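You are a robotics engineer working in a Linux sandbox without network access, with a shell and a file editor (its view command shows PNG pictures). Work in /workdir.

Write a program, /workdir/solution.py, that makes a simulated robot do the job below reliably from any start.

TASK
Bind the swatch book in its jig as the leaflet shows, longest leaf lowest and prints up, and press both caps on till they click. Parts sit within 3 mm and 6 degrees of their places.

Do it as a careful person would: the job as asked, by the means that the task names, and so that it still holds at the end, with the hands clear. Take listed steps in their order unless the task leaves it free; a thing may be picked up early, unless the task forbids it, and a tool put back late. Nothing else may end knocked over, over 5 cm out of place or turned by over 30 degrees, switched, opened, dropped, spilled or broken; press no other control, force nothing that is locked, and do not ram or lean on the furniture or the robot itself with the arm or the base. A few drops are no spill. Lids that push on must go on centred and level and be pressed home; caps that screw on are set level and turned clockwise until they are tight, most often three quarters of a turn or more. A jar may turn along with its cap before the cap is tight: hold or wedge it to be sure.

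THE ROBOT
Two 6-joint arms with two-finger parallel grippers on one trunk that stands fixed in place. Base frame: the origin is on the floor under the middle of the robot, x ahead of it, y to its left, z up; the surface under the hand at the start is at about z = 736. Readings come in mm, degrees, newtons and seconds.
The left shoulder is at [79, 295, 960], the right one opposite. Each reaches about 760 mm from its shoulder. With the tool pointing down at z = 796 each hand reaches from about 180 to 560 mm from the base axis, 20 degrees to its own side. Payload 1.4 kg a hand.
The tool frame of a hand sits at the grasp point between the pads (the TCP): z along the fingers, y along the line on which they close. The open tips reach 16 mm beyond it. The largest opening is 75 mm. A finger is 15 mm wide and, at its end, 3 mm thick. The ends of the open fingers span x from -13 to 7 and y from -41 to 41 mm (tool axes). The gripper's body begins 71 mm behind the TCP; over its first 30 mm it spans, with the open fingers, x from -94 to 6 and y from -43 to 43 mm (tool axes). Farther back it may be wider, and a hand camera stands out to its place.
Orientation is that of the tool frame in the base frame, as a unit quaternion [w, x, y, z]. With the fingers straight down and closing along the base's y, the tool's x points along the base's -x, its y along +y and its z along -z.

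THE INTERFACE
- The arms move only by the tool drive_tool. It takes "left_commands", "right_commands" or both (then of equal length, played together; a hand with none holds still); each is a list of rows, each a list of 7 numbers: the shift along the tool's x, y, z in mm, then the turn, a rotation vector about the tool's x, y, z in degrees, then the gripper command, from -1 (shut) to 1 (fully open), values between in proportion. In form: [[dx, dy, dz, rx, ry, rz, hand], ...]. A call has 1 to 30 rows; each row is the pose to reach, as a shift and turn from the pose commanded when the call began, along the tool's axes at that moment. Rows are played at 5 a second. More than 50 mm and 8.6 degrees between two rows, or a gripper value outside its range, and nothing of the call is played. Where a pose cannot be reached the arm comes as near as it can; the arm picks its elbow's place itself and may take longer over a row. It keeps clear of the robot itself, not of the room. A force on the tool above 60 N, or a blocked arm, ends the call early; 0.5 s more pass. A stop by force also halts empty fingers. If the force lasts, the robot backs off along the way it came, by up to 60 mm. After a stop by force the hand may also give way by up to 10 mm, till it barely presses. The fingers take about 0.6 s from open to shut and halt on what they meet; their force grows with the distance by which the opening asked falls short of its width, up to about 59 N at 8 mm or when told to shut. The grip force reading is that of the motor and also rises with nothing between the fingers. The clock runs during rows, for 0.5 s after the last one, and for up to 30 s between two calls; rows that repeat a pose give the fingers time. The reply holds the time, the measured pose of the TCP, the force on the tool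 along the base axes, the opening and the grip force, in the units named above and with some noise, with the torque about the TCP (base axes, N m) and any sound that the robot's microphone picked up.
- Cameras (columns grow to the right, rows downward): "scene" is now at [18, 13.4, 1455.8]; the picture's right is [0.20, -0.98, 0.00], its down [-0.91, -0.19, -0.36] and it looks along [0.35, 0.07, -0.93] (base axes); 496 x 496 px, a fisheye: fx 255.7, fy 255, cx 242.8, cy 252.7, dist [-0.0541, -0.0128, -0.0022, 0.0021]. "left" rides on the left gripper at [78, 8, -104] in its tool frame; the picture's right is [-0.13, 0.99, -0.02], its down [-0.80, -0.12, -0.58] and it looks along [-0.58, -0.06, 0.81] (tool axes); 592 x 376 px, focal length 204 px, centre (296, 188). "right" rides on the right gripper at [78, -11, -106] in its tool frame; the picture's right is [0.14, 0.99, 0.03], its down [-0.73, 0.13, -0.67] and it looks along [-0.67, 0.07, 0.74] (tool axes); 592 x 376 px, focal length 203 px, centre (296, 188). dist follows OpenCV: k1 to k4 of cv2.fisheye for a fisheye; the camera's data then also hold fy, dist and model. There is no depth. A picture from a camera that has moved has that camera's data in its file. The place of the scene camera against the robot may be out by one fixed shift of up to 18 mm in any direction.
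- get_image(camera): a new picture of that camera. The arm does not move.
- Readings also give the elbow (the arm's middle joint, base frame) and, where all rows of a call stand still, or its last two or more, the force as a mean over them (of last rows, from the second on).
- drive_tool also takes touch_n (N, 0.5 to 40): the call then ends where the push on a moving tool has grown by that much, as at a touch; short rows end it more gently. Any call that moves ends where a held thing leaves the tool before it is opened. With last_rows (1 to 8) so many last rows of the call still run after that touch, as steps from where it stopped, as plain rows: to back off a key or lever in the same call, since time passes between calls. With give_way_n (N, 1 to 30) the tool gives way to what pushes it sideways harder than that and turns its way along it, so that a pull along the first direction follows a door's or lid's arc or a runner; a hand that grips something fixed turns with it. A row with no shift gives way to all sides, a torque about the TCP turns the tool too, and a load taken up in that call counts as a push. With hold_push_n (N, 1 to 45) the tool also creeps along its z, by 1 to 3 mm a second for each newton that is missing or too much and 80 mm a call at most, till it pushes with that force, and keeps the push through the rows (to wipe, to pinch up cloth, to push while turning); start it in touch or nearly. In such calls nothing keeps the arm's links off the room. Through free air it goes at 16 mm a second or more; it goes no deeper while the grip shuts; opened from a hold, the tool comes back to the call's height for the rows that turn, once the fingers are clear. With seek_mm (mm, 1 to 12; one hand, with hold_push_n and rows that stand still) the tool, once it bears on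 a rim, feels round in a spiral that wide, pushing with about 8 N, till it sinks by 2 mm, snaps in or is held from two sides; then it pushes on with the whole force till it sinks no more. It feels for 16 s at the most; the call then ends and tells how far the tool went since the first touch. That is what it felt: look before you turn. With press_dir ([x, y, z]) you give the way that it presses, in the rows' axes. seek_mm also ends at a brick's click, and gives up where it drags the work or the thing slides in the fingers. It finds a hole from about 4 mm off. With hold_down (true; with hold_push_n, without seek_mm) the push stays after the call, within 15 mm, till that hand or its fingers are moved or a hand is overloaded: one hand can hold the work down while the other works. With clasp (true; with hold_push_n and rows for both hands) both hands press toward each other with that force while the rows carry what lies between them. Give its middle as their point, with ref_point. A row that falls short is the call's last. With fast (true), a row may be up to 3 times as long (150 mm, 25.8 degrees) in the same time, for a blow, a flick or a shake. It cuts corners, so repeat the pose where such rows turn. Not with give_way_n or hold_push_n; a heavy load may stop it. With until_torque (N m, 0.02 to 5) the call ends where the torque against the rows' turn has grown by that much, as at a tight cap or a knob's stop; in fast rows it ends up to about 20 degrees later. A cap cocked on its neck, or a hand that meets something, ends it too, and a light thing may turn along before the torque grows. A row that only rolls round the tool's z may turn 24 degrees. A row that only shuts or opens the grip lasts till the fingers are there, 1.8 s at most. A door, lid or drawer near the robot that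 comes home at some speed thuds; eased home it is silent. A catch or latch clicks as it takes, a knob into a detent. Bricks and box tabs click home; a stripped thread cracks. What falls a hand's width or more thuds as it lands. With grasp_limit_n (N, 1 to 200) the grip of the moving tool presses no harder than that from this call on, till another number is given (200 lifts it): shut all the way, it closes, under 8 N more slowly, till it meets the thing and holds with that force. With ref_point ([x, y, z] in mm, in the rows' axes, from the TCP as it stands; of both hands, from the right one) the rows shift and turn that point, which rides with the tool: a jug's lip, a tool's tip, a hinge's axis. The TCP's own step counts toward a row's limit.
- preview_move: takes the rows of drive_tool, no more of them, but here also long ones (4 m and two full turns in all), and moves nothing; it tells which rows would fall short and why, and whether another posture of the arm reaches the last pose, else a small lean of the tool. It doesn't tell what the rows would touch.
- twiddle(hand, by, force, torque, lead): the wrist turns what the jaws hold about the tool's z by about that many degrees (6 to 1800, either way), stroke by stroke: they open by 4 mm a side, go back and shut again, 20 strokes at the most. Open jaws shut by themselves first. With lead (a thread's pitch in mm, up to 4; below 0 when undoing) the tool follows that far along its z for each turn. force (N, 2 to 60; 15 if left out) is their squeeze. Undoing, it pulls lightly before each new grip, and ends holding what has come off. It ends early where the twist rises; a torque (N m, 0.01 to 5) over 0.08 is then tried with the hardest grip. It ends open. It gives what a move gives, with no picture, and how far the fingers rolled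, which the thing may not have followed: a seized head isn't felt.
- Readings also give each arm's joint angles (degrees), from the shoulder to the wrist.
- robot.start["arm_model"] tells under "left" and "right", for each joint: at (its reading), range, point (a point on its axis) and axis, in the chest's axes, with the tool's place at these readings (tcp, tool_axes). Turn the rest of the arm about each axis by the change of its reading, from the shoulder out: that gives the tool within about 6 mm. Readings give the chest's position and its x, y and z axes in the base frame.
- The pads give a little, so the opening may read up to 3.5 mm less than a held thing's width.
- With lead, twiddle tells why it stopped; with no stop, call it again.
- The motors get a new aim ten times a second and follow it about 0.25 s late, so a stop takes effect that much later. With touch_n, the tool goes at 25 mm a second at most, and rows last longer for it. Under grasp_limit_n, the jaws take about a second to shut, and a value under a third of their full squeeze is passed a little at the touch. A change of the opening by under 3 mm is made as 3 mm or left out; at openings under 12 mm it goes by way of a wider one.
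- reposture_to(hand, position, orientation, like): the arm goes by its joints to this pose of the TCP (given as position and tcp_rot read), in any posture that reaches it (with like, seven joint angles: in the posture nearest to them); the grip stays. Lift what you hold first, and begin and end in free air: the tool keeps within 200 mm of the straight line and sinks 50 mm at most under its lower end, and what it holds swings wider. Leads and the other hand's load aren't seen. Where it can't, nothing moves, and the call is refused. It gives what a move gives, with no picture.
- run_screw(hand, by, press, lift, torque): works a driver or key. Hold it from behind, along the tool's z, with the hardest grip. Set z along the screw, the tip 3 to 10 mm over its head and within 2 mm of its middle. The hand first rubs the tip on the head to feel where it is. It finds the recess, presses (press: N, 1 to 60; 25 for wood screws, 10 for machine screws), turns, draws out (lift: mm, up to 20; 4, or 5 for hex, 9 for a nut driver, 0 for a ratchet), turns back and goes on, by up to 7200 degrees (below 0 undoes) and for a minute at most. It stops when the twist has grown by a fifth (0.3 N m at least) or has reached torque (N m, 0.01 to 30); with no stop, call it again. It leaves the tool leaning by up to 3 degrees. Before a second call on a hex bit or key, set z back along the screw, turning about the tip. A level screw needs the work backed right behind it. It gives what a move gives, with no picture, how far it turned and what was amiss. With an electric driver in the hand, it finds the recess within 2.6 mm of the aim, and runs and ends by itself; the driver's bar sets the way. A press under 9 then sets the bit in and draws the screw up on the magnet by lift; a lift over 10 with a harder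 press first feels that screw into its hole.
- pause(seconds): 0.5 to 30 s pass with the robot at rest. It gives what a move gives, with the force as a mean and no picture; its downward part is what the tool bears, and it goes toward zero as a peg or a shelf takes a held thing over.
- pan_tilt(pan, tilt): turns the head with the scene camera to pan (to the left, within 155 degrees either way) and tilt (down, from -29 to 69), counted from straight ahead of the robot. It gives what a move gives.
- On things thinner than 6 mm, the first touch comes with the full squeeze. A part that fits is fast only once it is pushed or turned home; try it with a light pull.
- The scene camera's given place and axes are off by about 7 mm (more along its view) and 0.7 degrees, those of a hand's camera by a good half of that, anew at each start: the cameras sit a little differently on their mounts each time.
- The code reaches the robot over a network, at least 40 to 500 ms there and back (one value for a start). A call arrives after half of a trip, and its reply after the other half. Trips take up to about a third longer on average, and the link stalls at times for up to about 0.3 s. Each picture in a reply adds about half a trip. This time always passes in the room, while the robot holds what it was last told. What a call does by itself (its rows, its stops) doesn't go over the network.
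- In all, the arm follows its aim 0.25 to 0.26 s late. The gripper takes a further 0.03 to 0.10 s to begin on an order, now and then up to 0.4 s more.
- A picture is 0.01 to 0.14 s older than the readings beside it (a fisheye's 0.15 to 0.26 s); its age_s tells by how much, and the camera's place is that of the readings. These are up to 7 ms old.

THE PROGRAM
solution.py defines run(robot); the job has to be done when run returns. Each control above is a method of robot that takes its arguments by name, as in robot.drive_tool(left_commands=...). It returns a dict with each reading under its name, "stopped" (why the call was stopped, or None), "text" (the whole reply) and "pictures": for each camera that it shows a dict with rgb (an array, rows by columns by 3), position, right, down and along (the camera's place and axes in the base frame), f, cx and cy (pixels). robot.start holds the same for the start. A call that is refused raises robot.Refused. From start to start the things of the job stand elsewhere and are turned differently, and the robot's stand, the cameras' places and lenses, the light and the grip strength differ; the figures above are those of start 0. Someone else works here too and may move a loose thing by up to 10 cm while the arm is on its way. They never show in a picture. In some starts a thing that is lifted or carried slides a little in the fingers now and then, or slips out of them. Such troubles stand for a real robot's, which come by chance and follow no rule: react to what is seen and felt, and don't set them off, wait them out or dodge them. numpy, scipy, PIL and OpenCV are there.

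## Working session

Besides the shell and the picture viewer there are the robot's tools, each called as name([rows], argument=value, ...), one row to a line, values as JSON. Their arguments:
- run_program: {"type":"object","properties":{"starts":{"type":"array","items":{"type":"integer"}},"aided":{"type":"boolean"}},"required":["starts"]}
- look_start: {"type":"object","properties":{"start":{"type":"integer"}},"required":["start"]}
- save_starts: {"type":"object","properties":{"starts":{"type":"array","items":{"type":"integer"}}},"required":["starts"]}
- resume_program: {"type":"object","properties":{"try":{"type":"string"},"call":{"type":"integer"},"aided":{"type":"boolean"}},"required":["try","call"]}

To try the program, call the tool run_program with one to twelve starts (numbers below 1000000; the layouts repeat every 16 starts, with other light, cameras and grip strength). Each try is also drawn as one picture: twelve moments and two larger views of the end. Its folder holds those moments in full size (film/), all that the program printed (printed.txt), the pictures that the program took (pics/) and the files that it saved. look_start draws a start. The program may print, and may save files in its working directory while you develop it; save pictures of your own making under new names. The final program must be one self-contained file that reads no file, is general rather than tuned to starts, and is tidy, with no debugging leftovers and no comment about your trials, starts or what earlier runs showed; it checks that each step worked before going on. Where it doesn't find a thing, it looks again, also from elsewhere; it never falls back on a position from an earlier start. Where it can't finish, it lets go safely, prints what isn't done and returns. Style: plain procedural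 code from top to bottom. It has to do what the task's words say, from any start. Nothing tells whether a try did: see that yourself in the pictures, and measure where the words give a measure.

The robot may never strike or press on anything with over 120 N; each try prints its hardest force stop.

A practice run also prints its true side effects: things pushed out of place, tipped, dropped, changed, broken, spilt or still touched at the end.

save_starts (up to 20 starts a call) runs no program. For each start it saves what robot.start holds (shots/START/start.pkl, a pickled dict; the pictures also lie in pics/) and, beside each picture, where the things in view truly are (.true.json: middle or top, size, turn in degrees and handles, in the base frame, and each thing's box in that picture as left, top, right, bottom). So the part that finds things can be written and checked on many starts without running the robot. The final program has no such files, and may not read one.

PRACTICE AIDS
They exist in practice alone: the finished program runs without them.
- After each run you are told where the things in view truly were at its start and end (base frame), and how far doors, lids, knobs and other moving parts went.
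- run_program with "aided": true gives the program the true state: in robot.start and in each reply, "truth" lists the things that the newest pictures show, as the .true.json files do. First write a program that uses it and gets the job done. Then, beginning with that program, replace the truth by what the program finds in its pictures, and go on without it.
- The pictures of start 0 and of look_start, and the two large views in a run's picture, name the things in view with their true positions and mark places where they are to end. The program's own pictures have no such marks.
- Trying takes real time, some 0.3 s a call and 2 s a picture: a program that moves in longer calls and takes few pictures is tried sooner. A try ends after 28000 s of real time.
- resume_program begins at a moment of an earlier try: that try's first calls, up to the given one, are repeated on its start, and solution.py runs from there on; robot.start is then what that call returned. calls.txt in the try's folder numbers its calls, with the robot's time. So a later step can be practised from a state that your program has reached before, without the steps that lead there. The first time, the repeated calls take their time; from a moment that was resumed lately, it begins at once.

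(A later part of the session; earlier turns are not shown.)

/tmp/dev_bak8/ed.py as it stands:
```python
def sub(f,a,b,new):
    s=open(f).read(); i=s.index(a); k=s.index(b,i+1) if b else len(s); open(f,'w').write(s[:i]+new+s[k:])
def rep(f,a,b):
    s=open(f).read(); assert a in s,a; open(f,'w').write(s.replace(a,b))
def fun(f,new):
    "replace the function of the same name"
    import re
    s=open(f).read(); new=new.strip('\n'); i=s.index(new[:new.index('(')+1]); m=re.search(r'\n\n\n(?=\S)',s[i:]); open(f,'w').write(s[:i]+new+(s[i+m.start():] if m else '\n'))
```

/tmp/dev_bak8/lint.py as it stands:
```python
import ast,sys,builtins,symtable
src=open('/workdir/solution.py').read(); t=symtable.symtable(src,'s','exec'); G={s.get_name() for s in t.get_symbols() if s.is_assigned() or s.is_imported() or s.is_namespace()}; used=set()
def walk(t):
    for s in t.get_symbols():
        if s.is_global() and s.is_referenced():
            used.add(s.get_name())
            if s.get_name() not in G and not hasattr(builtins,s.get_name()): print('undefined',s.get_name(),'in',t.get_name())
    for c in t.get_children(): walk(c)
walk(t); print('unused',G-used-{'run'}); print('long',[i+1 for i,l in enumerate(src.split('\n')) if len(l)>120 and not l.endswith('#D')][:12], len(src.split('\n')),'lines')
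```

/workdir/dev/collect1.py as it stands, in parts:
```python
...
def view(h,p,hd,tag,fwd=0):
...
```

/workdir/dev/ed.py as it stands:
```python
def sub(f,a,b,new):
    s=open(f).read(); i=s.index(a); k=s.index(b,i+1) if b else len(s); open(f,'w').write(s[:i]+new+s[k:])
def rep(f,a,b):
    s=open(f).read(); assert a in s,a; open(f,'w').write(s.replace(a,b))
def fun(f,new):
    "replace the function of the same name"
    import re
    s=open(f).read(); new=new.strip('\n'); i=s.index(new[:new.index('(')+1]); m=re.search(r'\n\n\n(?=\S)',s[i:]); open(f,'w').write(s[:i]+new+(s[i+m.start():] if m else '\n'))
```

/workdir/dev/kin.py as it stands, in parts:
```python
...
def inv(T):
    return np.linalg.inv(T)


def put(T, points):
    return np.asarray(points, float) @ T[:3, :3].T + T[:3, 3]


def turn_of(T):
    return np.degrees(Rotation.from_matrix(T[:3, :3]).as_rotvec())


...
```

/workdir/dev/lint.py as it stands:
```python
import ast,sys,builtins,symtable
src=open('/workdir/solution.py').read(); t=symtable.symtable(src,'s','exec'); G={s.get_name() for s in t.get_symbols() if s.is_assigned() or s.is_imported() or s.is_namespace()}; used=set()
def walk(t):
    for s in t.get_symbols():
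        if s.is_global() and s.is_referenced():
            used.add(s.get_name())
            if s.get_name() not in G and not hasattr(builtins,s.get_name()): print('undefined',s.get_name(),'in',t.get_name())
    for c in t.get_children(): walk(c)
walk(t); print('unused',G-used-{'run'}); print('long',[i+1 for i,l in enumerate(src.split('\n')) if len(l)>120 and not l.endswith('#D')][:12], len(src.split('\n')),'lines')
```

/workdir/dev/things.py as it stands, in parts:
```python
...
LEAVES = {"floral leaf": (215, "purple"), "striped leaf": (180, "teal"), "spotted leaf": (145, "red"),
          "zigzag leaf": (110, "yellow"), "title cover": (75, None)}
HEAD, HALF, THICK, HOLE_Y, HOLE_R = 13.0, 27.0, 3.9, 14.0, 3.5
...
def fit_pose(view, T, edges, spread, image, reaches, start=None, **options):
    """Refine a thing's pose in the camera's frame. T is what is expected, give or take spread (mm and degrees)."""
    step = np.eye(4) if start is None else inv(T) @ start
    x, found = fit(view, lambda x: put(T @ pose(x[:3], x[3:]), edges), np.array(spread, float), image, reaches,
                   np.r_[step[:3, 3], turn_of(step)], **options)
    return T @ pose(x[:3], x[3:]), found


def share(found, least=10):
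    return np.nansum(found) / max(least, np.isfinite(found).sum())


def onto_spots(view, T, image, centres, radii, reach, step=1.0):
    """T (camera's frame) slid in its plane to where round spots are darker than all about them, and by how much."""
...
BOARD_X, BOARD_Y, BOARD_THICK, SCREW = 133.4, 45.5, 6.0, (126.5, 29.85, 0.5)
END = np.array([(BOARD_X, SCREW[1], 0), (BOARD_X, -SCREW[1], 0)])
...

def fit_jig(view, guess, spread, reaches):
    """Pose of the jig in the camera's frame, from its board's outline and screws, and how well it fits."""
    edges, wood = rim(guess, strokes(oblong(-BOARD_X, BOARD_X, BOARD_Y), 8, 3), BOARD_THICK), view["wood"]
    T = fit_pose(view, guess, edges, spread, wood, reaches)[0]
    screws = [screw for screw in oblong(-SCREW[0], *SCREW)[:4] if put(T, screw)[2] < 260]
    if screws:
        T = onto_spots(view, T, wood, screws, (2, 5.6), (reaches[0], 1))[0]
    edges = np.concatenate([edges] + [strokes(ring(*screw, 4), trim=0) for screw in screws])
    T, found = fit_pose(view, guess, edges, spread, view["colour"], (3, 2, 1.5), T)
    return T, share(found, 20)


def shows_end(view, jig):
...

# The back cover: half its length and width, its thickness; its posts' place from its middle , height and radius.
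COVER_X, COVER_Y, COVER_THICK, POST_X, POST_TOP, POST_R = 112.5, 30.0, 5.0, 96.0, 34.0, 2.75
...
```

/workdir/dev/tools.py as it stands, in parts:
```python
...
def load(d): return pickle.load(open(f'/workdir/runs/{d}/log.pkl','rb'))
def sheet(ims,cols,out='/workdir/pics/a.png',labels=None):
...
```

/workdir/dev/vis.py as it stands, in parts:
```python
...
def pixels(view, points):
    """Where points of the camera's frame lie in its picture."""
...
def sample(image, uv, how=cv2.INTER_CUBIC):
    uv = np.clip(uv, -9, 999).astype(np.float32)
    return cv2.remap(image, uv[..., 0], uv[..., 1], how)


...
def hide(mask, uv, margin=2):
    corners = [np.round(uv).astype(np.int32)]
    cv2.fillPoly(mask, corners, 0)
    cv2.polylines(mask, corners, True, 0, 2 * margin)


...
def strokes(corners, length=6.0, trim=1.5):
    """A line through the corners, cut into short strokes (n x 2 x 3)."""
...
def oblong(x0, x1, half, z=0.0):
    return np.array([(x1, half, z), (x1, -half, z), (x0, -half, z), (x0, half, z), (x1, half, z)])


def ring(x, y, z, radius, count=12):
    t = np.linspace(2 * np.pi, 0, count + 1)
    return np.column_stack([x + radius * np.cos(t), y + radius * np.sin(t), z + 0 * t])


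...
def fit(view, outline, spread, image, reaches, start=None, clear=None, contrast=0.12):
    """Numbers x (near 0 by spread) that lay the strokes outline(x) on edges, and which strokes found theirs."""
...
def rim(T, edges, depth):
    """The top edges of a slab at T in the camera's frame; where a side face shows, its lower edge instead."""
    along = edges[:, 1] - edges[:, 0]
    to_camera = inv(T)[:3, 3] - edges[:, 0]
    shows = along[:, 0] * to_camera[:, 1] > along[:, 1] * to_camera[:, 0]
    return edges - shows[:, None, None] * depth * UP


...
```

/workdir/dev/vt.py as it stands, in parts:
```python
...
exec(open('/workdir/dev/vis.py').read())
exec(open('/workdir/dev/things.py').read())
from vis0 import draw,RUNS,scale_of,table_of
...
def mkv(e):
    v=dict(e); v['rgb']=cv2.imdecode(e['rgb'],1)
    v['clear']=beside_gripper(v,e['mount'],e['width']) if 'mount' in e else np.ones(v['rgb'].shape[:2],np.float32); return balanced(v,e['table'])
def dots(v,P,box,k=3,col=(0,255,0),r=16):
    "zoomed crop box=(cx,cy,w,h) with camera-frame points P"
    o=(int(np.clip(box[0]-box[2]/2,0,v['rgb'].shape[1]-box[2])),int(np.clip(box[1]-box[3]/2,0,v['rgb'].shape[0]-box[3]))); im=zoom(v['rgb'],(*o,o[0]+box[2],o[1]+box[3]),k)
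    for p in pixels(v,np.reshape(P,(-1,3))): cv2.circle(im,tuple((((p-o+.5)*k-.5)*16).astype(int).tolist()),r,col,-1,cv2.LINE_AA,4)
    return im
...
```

View /workdir/pics/a.png

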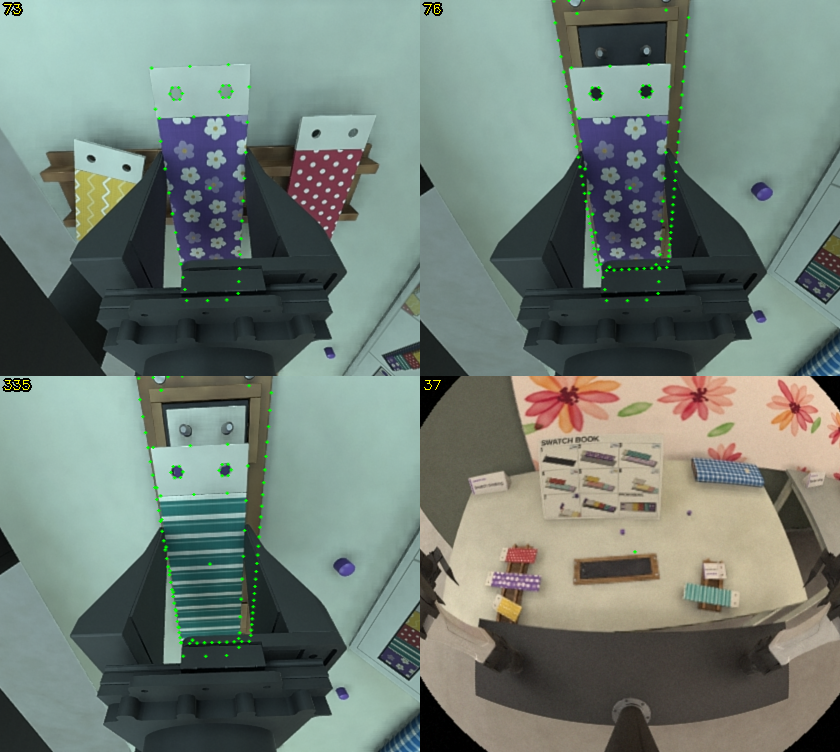

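```bash
cd /workdir/dev; sed -n 128,220p vis.py; cat > /tmp/j.py <<'E'
from vt import *
D=load('049_start2005'); ims=[]
for n in 76,335:
    e=[e for e in D['log'] if e['n']<=n][-1]; v=mkv(e); name,seen,size=v['leaf']
    hide(v['clear'],pixels(v,put(seen,size*oblong(HEAD-LEAVES[name][0],HEAD,HALF,-THICK/2))),4)
    g=inv(v['pose'])@D['job']['jig']
    for spread,reaches in ((3,3,3,.5,.5,.7),(8,4)),((8,8,7.5,1,1,2),(16,10,6,3)):
        T,q=fit_jig(v,g,spread,reaches); print(q,(inv(g)@T)[:3,3].round(1),turn_of(inv(g)@T).round(1))
    edges=rim(g,strokes(oblong(-BOARD_X,BOARD_X,BOARD_Y),8,3),BOARD_THICK)
    w=dict(v,rgb=(np.dstack([v['wood']]*3)*200*v['clear'][...,None]+50*v['clear'][...,None]).astype(np.uint8))
    P=put(T,np.r_[edges.mean(1),END])
    ims+= [dots(v,P,(296,100,200,200),3),dots(w,P,(296,100,200,200),3)]
sheet(ims,2)
E
PYTHONPATH=$PYTHONPATH:. python3 -W ignore /tmp/j.py
```

```text
    found = []
    for _ in range(count):
        i = np.unravel_index(best.argmax(), best.shape)
        found.append((best[i], pose((x[i], y[i], z), (0, 0, turn[i])) @ pose((-middle, 0, 0))))
        best[np.hypot(x - x[i], y - y[i]) < 25] = -9
    return found


def box_score(view, boxes, T):
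    """The score of match for one pose in the camera's frame."""
    maps, score = {kind: likeness(view, kind) for kind in {box[0] for box in boxes}}, 0
    for kind, x0, x1, y0, y1, weight in boxes:
        x, y = np.meshgrid(np.arange(x0 + 0.5, x1, 1.5), np.arange(y0 + 0.5, y1, 1.5))
        uv = pixels(view, put(T, np.dstack([x, y, 0 * x])))
        seen = sample(view["clear"], uv, cv2.INTER_NEAREST)
        score += weight * (sample(maps[kind], uv, cv2.INTER_LINEAR) * seen).sum() / (seen.sum() + 1)
    return score


def strokes(corners, length=6.0, trim=1.5):
    """A line through the corners, cut into short strokes (n x 2 x 3)."""
    parts = []
    for a, b in zip(np.array(corners, float), np.array(corners[1:], float)):
        span = norm(b - a)
        points = a + (b - a) * np.linspace(trim, span - trim, max(1, round(span / length)) + 1)[:, None] / span
        parts.append(np.stack([points[:-1], points[1:]], 1))
    return np.concatenate(parts)


def oblong(x0, x1, half, z=0.0):
    return np.array([(x1, half, z), (x1, -half, z), (x0, -half, z), (x0, half, z), (x1, half, z)])


def ring(x, y, z, radius, count=12):
    t = np.linspace(2 * np.pi, 0, count + 1)
    return np.column_stack([x + radius * np.cos(t), y + radius * np.sin(t), z + 0 * t])


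def find_edges(image, clear, ends, reach):
    """For strokes in a picture: the edge point near each, the stroke's outward normal, and the edge's contrast."""
    along = ends[:, 1] - ends[:, 0]
    normal = along[:, ::-1] * [1, -1] / (np.linalg.norm(along, axis=1)[:, None] + 1e-9)
    offsets = np.arange(-reach - 1, reach + 1.01, 0.25)
    line = ends[:, :1] + along[:, None] * np.linspace(0.07, 0.93, 7)[:, None]
    uv = (line[:, :, None] + normal[:, None, None] * offsets[:, None]).reshape(-1, len(offsets), 2)
    profile = sample(image, uv).reshape(len(ends), 7, len(offsets), -1).mean(1)
    seen = sample(clear, uv, cv2.INTER_NEAREST).reshape(len(ends), 7, -1).min(1)
    fall = profile[:, :-6] - profile[:, 6:]
    fall = fall[..., 0] if image.ndim == 2 else np.linalg.norm(fall, axis=2)
    before, here, after, offsets = fall[:, :-2], fall[:, 1:-1], fall[:, 2:], offsets[4:-4]
    score = here * (here >= before) * (here > after) * seen[:, :-8] * seen[:, 8:] * (1 - 0.4 * (offsets / reach) ** 2)
    i = np.arange(len(ends)), score.argmax(1)
    shift = offsets[i[1]] + 0.125 * (before[i] - after[i]) / np.minimum(before[i] - 2 * here[i] + after[i], -1e-6)
    good = score[i] > 0
    return ends.mean(1) + normal * (shift * good)[:, None], normal, here[i] * good


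def fit(view, outline, spread, image, reaches, start=None, clear=None, contrast=0.12):
    """Numbers x (near 0 by spread) that lay the strokes outline(x) on edges, and which strokes found theirs."""
    x = np.zeros(len(spread)) if start is None else start
    clear = view["clear"] if clear is None else clear
    for reach in reaches:
        point, normal, strength = find_edges(image, clear, pixels(view, outline(x)), reach)
        slack = 0.1 + 0.15 * reach
        gaps, *nudged = [((pixels(view, outline(x + step)).mean(1) - point) * normal).sum(1)
                         for step in [0, *np.diag(spread) / 1000]]
        slope, step = (np.array(nudged) - gaps).T * 1000, np.zeros(len(x))
        for width in (6 * slack, 3 * slack, 1.5 * slack, 1.5 * slack):
            weight = ramp(strength, contrast / 2, 2 * contrast) / np.hypot(1, (gaps + slope @ step) / width) / slack
            pull = slope.T * weight**2
            step = -np.linalg.solve(pull @ slope + np.eye(len(x)), pull @ gaps + x / spread)
        x, gaps = x + step * spread, gaps + slope @ step
    seen = sample(clear, pixels(view, outline(x)), cv2.INTER_NEAREST).min(1) > 0
    return x, np.where(seen, (abs(gaps) < 2 * slack) & (strength > contrast), np.nan)


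def rim(T, edges, depth):
    """The top edges of a slab at T in the camera's frame; where a side face shows, its lower edge instead."""
    along = edges[:, 1] - edges[:, 0]
    to_camera = inv(T)[:3, 3] - edges[:, 0]
    shows = along[:, 0] * to_camera[:, 1] > along[:, 1] * to_camera[:, 0]
    return edges - shows[:, None, None] * depth * UP


def fit_mount(views, mount):
    """Where a hand's camera truly sits on the tool, from the outline of the open fingers in its pictures."""
    edges = np.concatenate([strokes(FINGER[:3], 8, 2), strokes(FINGER[2:4], 8, 0.4), strokes(FINGER[3:5], 4, 2),
                            strokes(FINGER[4:], 8, 3)]) + [0, OPEN / 2, 0]
    edges = np.concatenate([edges[:, ::-1], edges * [1, -1, 1]])
    darkness = -np.mean([view["colour"].mean(2) for view in views], 0)
    x, found = fit(views[0], lambda x: put(inv(pose(x[:3]) @ mount @ pose(turn=x[3:])), edges),
                   np.array([3, 2, 4, 0.3, 0.3, 0.3]), darkness, (14, 8, 4, 3, 2, 2), clear=np.ones_like(darkness))
    return pose(x[:3]) @ mount @ pose(turn=x[3:]), np.mean(found)
0.425531914893617 [-5.8 -1.8 -0.8] [-0.   0.   0.3]
0.40816326530612246 [-6.2 -1.6  0.6] [ 1.1  0.7 -0. ]
0.48717948717948717 [-5.2 -1.4 -0.4] [-0.   0.   0.2]
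0.48717948717948717 [-5.2 -1.5 -0.6] [-0.1 -0.   0.2]
```

View /workdir/pics/a.png

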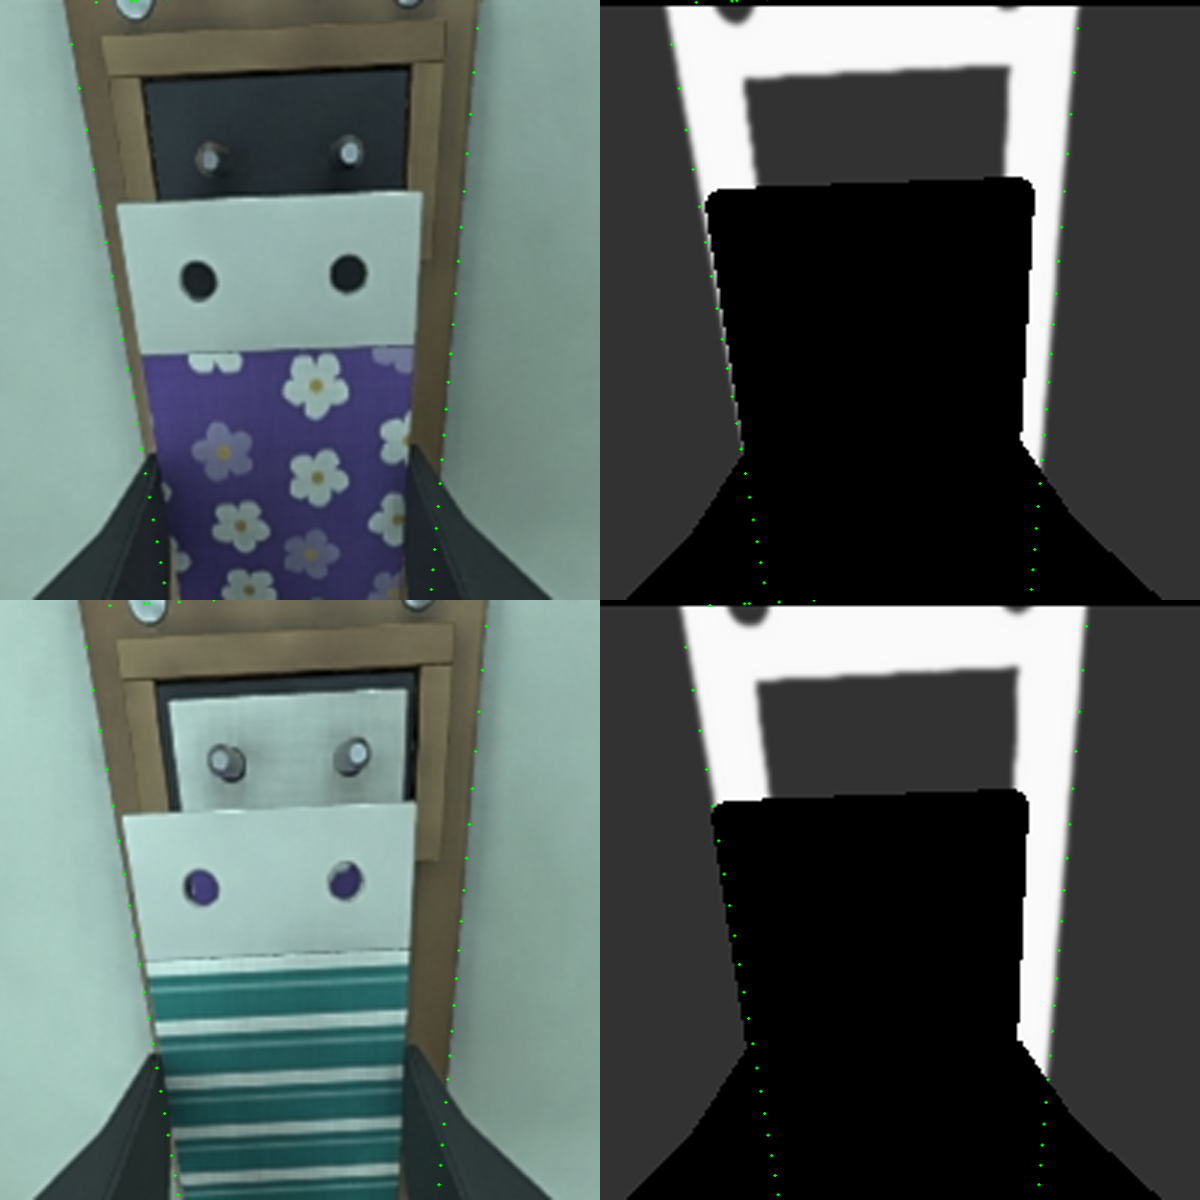

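```bash
cd /workdir/dev; cat > /tmp/e.py <<'E'
from ed import *
rep('vis.py','''    seen = sample(clear, pixels(view, outline(x)), cv2.INTER_NEAREST).min(1) > 0
    return x, np.where(seen, (abs(gaps) < 2 * slack) & (strength > contrast), np.nan)
''','''    found = (abs(gaps) < 2 * slack) & (strength > contrast)
    seen = sample(cv2.blur(clear, (5, 5)), pixels(view, outline(x)), cv2.INTER_NEAREST).min(1)
    return x, np.where(seen > np.where(found, 0.5, 0.99), found, np.nan)
''')
E
PYTHONPATH=$PYTHONPATH:. python3 /tmp/e.py; PYTHONPATH=$PYTHONPATH:. python3 -W ignore /tmp/j.py; cat > /tmp/j2.py <<'E'
from vt import *
import os
for d in sorted(glob.glob('/workdir/runs/049*')):
    D=load(os.path.basename(d)); q=np.array([e['jq'] for e in D['log'] if 'jq' in e]); l=np.array([e['q'] for e in D['log'] if 'q' in e and 'leaf' in e]); c=np.array([e['q'] for e in D['log'] if 'q' in e and 'cap' in e])
    print(d[-4:],np.sort(q)[:4].round(2),np.median(q).round(2),np.sort(l)[:4].round(2),np.sort(c)[:3].round(2))
E
PYTHONPATH=$PYTHONPATH:. python3 -W ignore /tmp/j2.py
```

```text
0.5263157894736842 [-5.8 -1.8 -0.8] [-0.   0.   0.3]
0.5263157894736842 [-6.2 -1.6  0.6] [ 1.1  0.7 -0. ]
0.5135135135135135 [-5.2 -1.4 -0.4] [-0.   0.   0.2]
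0.5135135135135135 [-5.2 -1.5 -0.6] [-0.1 -0.   0.2]
1647 [0.74 0.74 0.74 0.78] 0.94 [0.34 0.68 0.72 0.74] [0.6 0.6 0.6]
2000 [0.6  0.7  0.79 0.82] 0.89 [0.64 0.74 0.76 0.76] [0.4 0.4 0.4]
2005 [0.41 0.49 0.56 0.83] 0.96 [0.62 0.75 0.75 0.76] [0.5 0.5 0.6]
2008 [0.77 0.78 0.79 0.81] 0.93 [0.27 0.68 0.7  0.71] [0.6  0.64 0.68]
2009 [0.74 0.79 0.83 0.85] 0.97 [0.71 0.74 0.74 0.75] [0.4 0.5 0.5]
2010 [0.84 0.86 0.89 0.89] 0.98 [0.81 0.82 0.82 0.82] [0.6 0.6 0.6]
2011 [0.79 0.79 0.79 0.8 ] 0.95 [0.71 0.77 0.78 0.78] [0.5 0.5 0.6]
2012 [0.75 0.75 0.79 0.84] 0.97 [0.71 0.72 0.73 0.78] [0.4 0.5 0.5]
2013 [0.8  0.8  0.83 0.84] 0.93 [0.23 0.72 0.72 0.73] [0.6  0.6  0.68]
2014 [0.55 0.78 0.79 0.79] 0.93 [0.73 0.79 0.8  0.81] [0.6 0.7 0.7]
2015 [0.68 0.7  0.71 0.72] 0.92 [0.63 0.65 0.7  0.73] [0.8  0.86 0.9 ]
```

```bash
cd /workdir/dev; cat > /tmp/j3.py <<'E'
from vt import *
D=load('049_start2005'); ims=[]
for n in 76,335:
    e=[e for e in D['log'] if e['n']<=n][-1]; v=mkv(e); name,seen,size=v['leaf']
    hide(v['clear'],pixels(v,put(seen,size*oblong(HEAD-LEAVES[name][0],HEAD,HALF,-THICK/2))),4)
    T=v['jig']
    edges=rim(T,strokes(oblong(-BOARD_X,BOARD_X,BOARD_Y),8,3),BOARD_THICK)
    screws = [screw for screw in oblong(-SCREW[0], *SCREW)[:4] if put(T, screw)[2] < 260]
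    edges = np.concatenate([edges] + [strokes(ring(*screw, 4), trim=0) for screw in screws])
    T,f=fit_pose(v,T,edges,(1,1,1,.1,.1,.1),v['colour'],(1.5,))
    v['rgb']=(v['rgb']*(0.6+0.8*v['clear'][...,None])).clip(0,255).astype(np.uint8)
    P=put(T,edges.mean(1)); ims.append(dots(v,P[f==0],(296,150,200,300),3,(255,0,0),32)); print(np.nansum(f),(f==0).sum())
sheet(ims,2)
E
PYTHONPATH=$PYTHONPATH:. python3 -W ignore /tmp/j3.py
```

```text
20.0 18
19.0 18
```

View /workdir/pics/a.png

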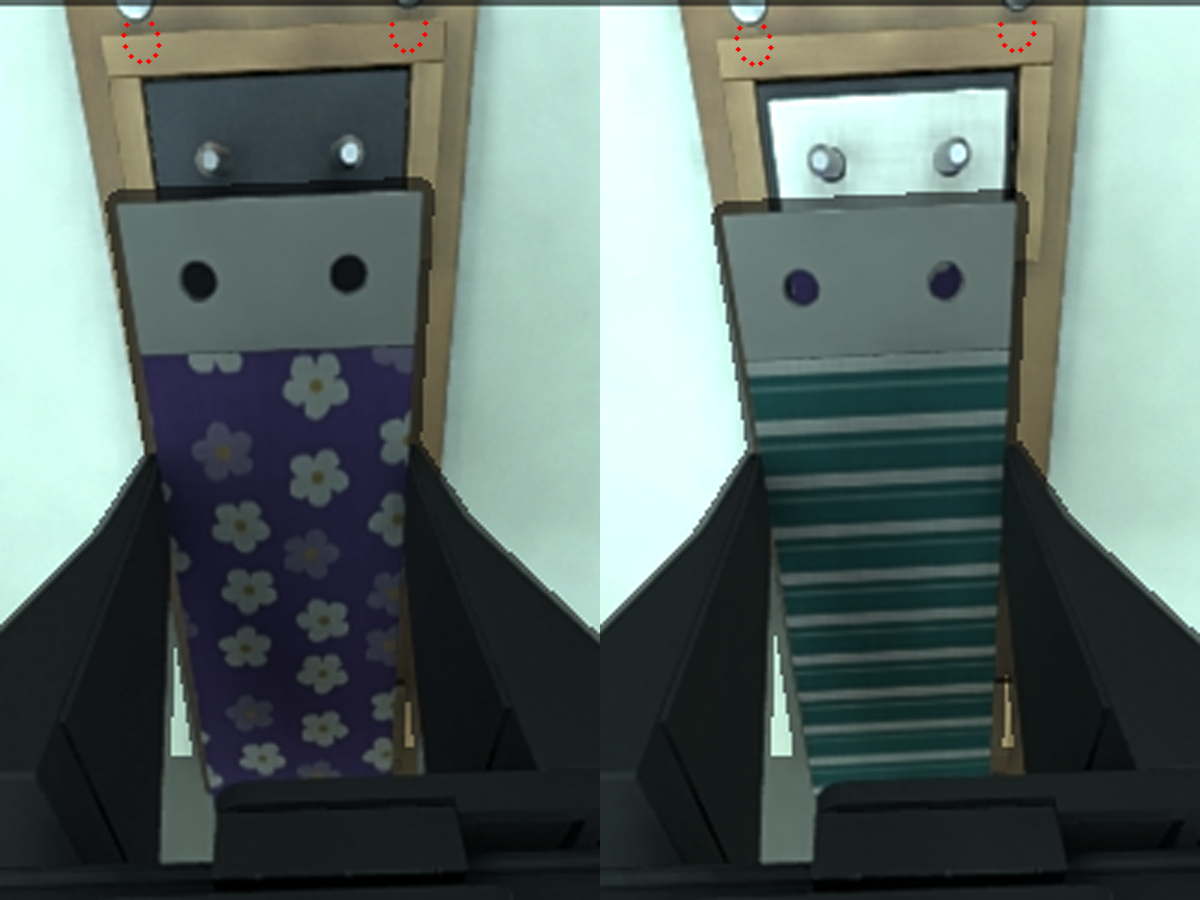

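```bash
cd /workdir/dev; cat > /tmp/e.py <<'E'
from ed import *
rep('vis.py','''    found = (abs(gaps) < 2 * slack) & (strength > contrast)
    seen = sample(cv2.blur(clear, (5, 5)), pixels(view, outline(x)), cv2.INTER_NEAREST).min(1)
    return x, np.where(seen > np.where(found, 0.5, 0.99), found, np.nan)
''','''    seen = sample(clear, pixels(view, outline(x)), cv2.INTER_NEAREST).min(1) > 0
    return x, np.where(seen, (abs(gaps) < 2 * slack) & (strength > contrast), np.nan)
''')
rep('things.py','''    T = fit_pose(view, guess, edges, spread, wood, reaches)[0]
''','''    away_from_screws = abs(abs(edges.mean(1)[:, 1]) - SCREW[1]) > 8
    T = fit_pose(view, guess, edges[away_from_screws], spread, wood, reaches)[0]
''')
rep('things.py','middle , height','middle, height')
E
PYTHONPATH=$PYTHONPATH:. python3 /tmp/e.py; PYTHONPATH=$PYTHONPATH:. python3 -W ignore /tmp/j.py; cat t_jig2.py
```

```text
0.425531914893617 [-5.8 -1.8 -0.8] [-0.   0.   0.3]
0.40816326530612246 [-6.2 -1.6  0.6] [ 1.1  0.7 -0. ]
0.48717948717948717 [-5.2 -1.4 -0.4] [-0.   0.   0.2]
0.48717948717948717 [-5.2 -1.5 -0.6] [-0.1 -0.   0.2]
from t_jig import *
import os
from multiprocessing import Pool
VAR=[(3,0),(1,0),(.5,0),(3,1),(1,1),(.5,1)]
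def one(r):
    D=load(r); G=[]; last=-99
    for e in D['log']:
        held=('leaf' in e and 48<e['width']<60) or ('cap' in e and 10<e['width']<19)
        if not('jig' in e and held and 'book' in e): last=-99; continue
        if last<0: G.append([]); prev=[None]*len(VAR)
        last=e['n']; o=[]; v0=mkv(e)
        if 'leaf' in e: name,T,s=e['leaf']; hide(v0['clear'],pixels(v0,put(T,s*oblong(HEAD-LEAVES[name][0],HEAD,HALF,-2))),4); mid=(s*(HEAD-LEAVES[name][0]/2),0,-2)
        else: T,s=e['cap']; name='post '; hide(v0['clear'],pixels(v0,put(T,drum(T,[s*8]*2,(0,s*12))[:,0]))); mid=(0,0,7*s)
        t=sorted([t['centre'] for t in e['truth'] if t['name'][:5]==name[:5]],key=lambda c:norm(c-put(e['pose']@T,mid)))
        for k,(sz,m) in enumerate(VAR):
            v=dict(v0,clear=v0['clear'].copy()); g=inv(v['pose'])@levelled(D['job']['jig'] if prev[k] is None else prev[k]); sp=(3,3,3 if prev[k] is None else sz,.5,.5,.7)
            J,q=fit_jig(v,g,sp,(8,4))
            if m:
                P=pixels(v,put(J@e['book'][0],s*np.vstack([oblong(-POST_X-COVER_X,COVER_X-POST_X,COVER_Y,z) for z in (0,5)]+[oblong(-62,HEAD,HALF,5+3.9*(list(LEAVES)+['post ']).index(name))])))
                hide(v['clear'],cv2.convexHull(P.astype(np.float32))[:,0],1); J,q=fit_jig(v,g,sp,(8,4))
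            prev[k]=v['pose']@J
            if t: o.append([*(put(inv(J)@T,mid)-put(inv(D['job']['jig']),t[0])),q])
        if t: G[-1].append(o)
    A=np.concatenate([np.array(g) for g in G if g]); dev=A[...,:3]-np.median(A[...,:3],0)
    return r[9:]+' %3d '%len(A)+' | '.join('%.1f %.1f %.1f/%4.1f q%.2f'%(*dev[:,k].std(0),abs(dev[:,k,2]).max(),np.percentile(A[:,k,3],3)) for k in range(len(VAR)))
print(VAR); print('\n'.join(Pool(2).map(one,[os.path.basename(d) for d in sorted(glob.glob('/workdir/runs/'+sys.argv[1]))])))
```

```bash
cd /workdir/dev; cat > /tmp/j4.py <<'E'
from vt import *
import os
from multiprocessing import Pool
def one(r):
  D=load(r); out=[]
  for e in D['log']:
    if 'jq' not in e: continue
    v=mkv(e)
    if 'leaf' in e and 48<e['width']<60: name,seen,size=v['leaf']; hide(v['clear'],pixels(v,put(seen,size*oblong(HEAD-LEAVES[name][0],HEAD,HALF,-THICK/2))),4)
    g=inv(v['pose'])@D['job']['jig']
    edges=rim(g,strokes(oblong(-BOARD_X,BOARD_X,BOARD_Y),8,3),BOARD_THICK)
    away= abs(abs(edges.mean(1)[:, 1]) - SCREW[1]) > 8
    T=fit_pose(v,g,edges[away],(3,3,3,.5,.5,.7),v['wood'],(8,4))[0]
    screws = [screw for screw in oblong(-SCREW[0], *SCREW)[:4] if put(T, screw)[2] < 260]
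    if not screws: continue
    T2,s = onto_spots(v, T, v['wood'], screws, (2, 5.6), (8, 1))
    out.append((round(float(s),2),e['n'],(inv(g)@T)[0,3].round(1),(inv(g)@T2)[0,3].round(1),(inv(g)@e['jig'])[0,3].round(1),round(e['jq'],2),pixels(v,put(e['jig'],END))[:,1].round().tolist(),len(screws)))
  return r[-4:]+' '+' '.join(' '.join(map(str,o))+' |' for o in sorted(out)[:3]+[o for o in out if o[5]<.7])+' med %.2f'%np.median([o[0] for o in out])
print('\n'.join(Pool(2).map(one,[os.path.basename(d) for d in sorted(glob.glob('/workdir/runs/049*'))])))
E
PYTHONPATH=$PYTHONPATH:. python3 -W ignore /tmp/j4.py
```

```text
1647 0.0 50 -2.0 -4.0 -3.2 0.81 [-73.0, -45.0] 4 | 0.0 58 0.0 0.0 -4.4 0.83 [-72.0, -42.0] 4 | 0.0 60 0.0 0.0 -4.4 0.74 [-70.0, -40.0] 4 | med 0.28
2000 0.0 293 -0.0 -0.0 -0.4 0.6 [-19.0, -23.0] 2 | 0.0 540 1.6 1.6 2.9 0.88 [-15.0, -20.0] 2 | 0.02 561 0.1 0.1 -0.1 0.85 [-231.0, -235.0] 4 | 0.0 293 -0.0 -0.0 -0.4 0.6 [-19.0, -23.0] 2 | med 0.93
2005 0.02 643 0.0 -4.0 -0.8 0.83 [-14.0, -18.0] 2 | 0.15 941 3.1 4.1 3.3 0.97 [63.0, 97.0] 4 | 0.15 946 1.0 2.0 1.2 0.97 [68.0, 103.0] 4 | 0.23 76 -0.0 -4.0 -6.2 0.41 [-0.0, -4.0] 2 | 0.29 335 -0.0 -3.0 -5.2 0.49 [1.0, -4.0] 2 | 0.34 411 -0.0 -3.0 -4.5 0.56 [-2.0, -6.0] 2 | med 0.27
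2008 0.01 700 0.4 1.4 -0.2 0.79 [155.0, 176.0] 4 | 0.12 642 4.6 5.6 4.5 0.96 [62.0, 73.0] 4 | 0.13 490 2.3 3.3 4.7 0.94 [61.0, 64.0] 4 | med 0.27
2009 0.22 540 1.6 1.6 1.7 0.97 [-217.0, -188.0] 4 | 0.23 982 1.7 1.7 1.8 0.96 [-223.0, -194.0] 4 | 0.24 924 3.6 3.6 3.8 0.97 [67.0, 98.0] 4 | med 0.30
2010 0.22 467 -0.0 -0.0 -0.3 0.89 [-181.0, -139.0] 4 | 0.22 491 3.2 4.2 3.4 0.86 [73.0, 133.0] 4 | 0.22 638 -0.0 -0.0 -0.2 0.89 [-184.0, -142.0] 4 | med 1.17
2011 0.0 43 0.0 0.0 0.8 0.93 [249.0, 255.0] 4 | 0.0 46 0.0 0.0 0.8 0.97 [261.0, 268.0] 4 | 0.0 47 0.0 0.0 0.8 0.97 [261.0, 268.0] 4 | med 0.84
2012 0.19 227 -0.0 -1.0 -1.2 0.79 [-8.0, -29.0] 2 | 0.21 159 -0.0 -1.0 -1.1 0.75 [-7.0, -29.0] 2 | 0.22 84 -0.0 -1.0 -1.3 0.75 [-7.0, -29.0] 2 | med 1.04
2013 0.0 633 1.4 1.4 1.0 1.0 [263.0, 258.0] 4 | 0.02 631 -0.6 1.4 -0.2 0.94 [244.0, 238.0] 4 | 0.06 643 1.3 2.3 1.9 0.89 [219.0, 214.0] 4 | med 1.19
2014 0.0 251 -0.0 -0.0 -3.6 1.0 [-20.0, -39.0] 2 | 0.0 542 -3.9 -3.9 -3.6 1.0 [116.0, 87.0] 4 | 0.0 545 -3.2 -3.2 -3.1 1.0 [130.0, 99.0] 3 | 0.3 207 -0.0 -0.0 0.3 0.55 [-6.0, -23.0] 2 | med 1.08
2015 0.0 49 -1.8 -1.8 -2.0 0.94 [-107.0, -90.0] 2 | 0.0 58 0.0 0.0 2.5 0.82 [-173.0, -140.0] 4 | 0.0 59 0.0 0.0 4.0 0.74 [-176.0, -148.0] 4 | 0.03 52 0.9 -2.1 0.2 0.68 [-143.0, -121.0] 4 | med 0.24
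```

```bash
cd /workdir/dev; cat > /tmp/e.py <<'E'
from ed import *
fun('things.py','''
def fit_jig(view, guess, spread, reaches):
    """Pose of the jig in the camera's frame, from its board's outline and screws, and how well it fits."""
    edges, wood = rim(guess, strokes(oblong(-BOARD_X, BOARD_X, BOARD_Y), 8, 3), BOARD_THICK), view["wood"]
    starts = [fit_pose(view, guess, edges, spread, wood, reaches)[0]]
    screws = [screw for screw in oblong(-SCREW[0], *SCREW)[:4] if put(starts[0], screw)[2] < 260]
    if screws:
        starts.insert(0, onto_spots(view, starts[0], wood, screws, (2, 5.6), (reaches[0], 1))[0])
    edges = np.concatenate([edges] + [strokes(ring(*screw, 4), trim=0) for screw in screws])
    fits = [fit_pose(view, guess, edges, spread, view["colour"], (3, 2, 1.5), start) for start in starts]
    return max(((T, share(found, 20)) for T, found in fits), key=lambda fit: fit[1])
''')
E
PYTHONPATH=$PYTHONPATH:. python3 /tmp/e.py; PYTHONPATH=$PYTHONPATH:. python3 -W ignore /tmp/j.py; cat > /tmp/k.py <<'E'
from vt import *
import os
ims=[];lab=[]
for r,ns in ('049_start2009',None),('049_start2014',None),('046_start1615',(776,789,800,811)),('047_start1615',(437,440,445,457)):
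    D=load(r); L=[e for e in D['log'] if 'cap' in e]
    L=[[e for e in L if e['n']<=n][-1] for n in ns] if ns else [L[0],L[2],L[4],L[5]]
    for e in L:
        v=mkv(e); c=put(e['cap'][0],(0,0,7)); ims.append(dots(v,np.zeros((1,3)),(*pixels(v,c),44,36),7)); lab.append(e['n'])
sheet(ims,4,labels=lab)
E
PYTHONPATH=$PYTHONPATH:. python3 -W ignore /tmp/k.py
```

```text
0.6666666666666666 [-1.1 -1.9 -1. ] [-0.2 -0.1  0.3]
0.6666666666666666 [-1.1 -1.9 -1.3] [-0.5 -0.2  0.4]
0.7857142857142857 [-0.6 -1.5 -0.8] [-0.2 -0.1  0.3]
0.7931034482758621 [-0.6 -1.5 -1. ] [-0.4 -0.3  0.3]
```

```bash
cd /workdir && cat build.sh && wc -l dev/{kin,vis,things,move,setup,hand,leaves,caps,job,dbg}.py && ./build.sh setup hand leaves caps job dbg && python3 dev/lint.py; ls runs | tail -5; df -h /workdir | tail -1
```

```text
#!/bin/bash
cd /workdir/dev; python3 - "$@" <<'P'
import sys
open('/workdir/solution.py','w').write('\n\n\n'.join(open(f+'.py').read().strip('\n') for f in ['kin','vis','things','move']+sys.argv[1:])+'\n')
P
python3 -m py_compile /workdir/solution.py
   94 dev/kin.py
  220 dev/vis.py
  232 dev/things.py
  334 dev/move.py
  147 dev/setup.py
  220 dev/hand.py
  312 dev/leaves.py
  229 dev/caps.py
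   40 dev/job.py
   41 dev/dbg.py
 1869 total
unused set()
long [474, 500, 541, 1122, 1306, 1359, 1371, 1406, 1415, 1418, 1441, 1661] 1888 lines
049_start2011
049_start2012
049_start2013
049_start2014
049_start2015
/dev/vda        252G   12G   70G  15% /
```

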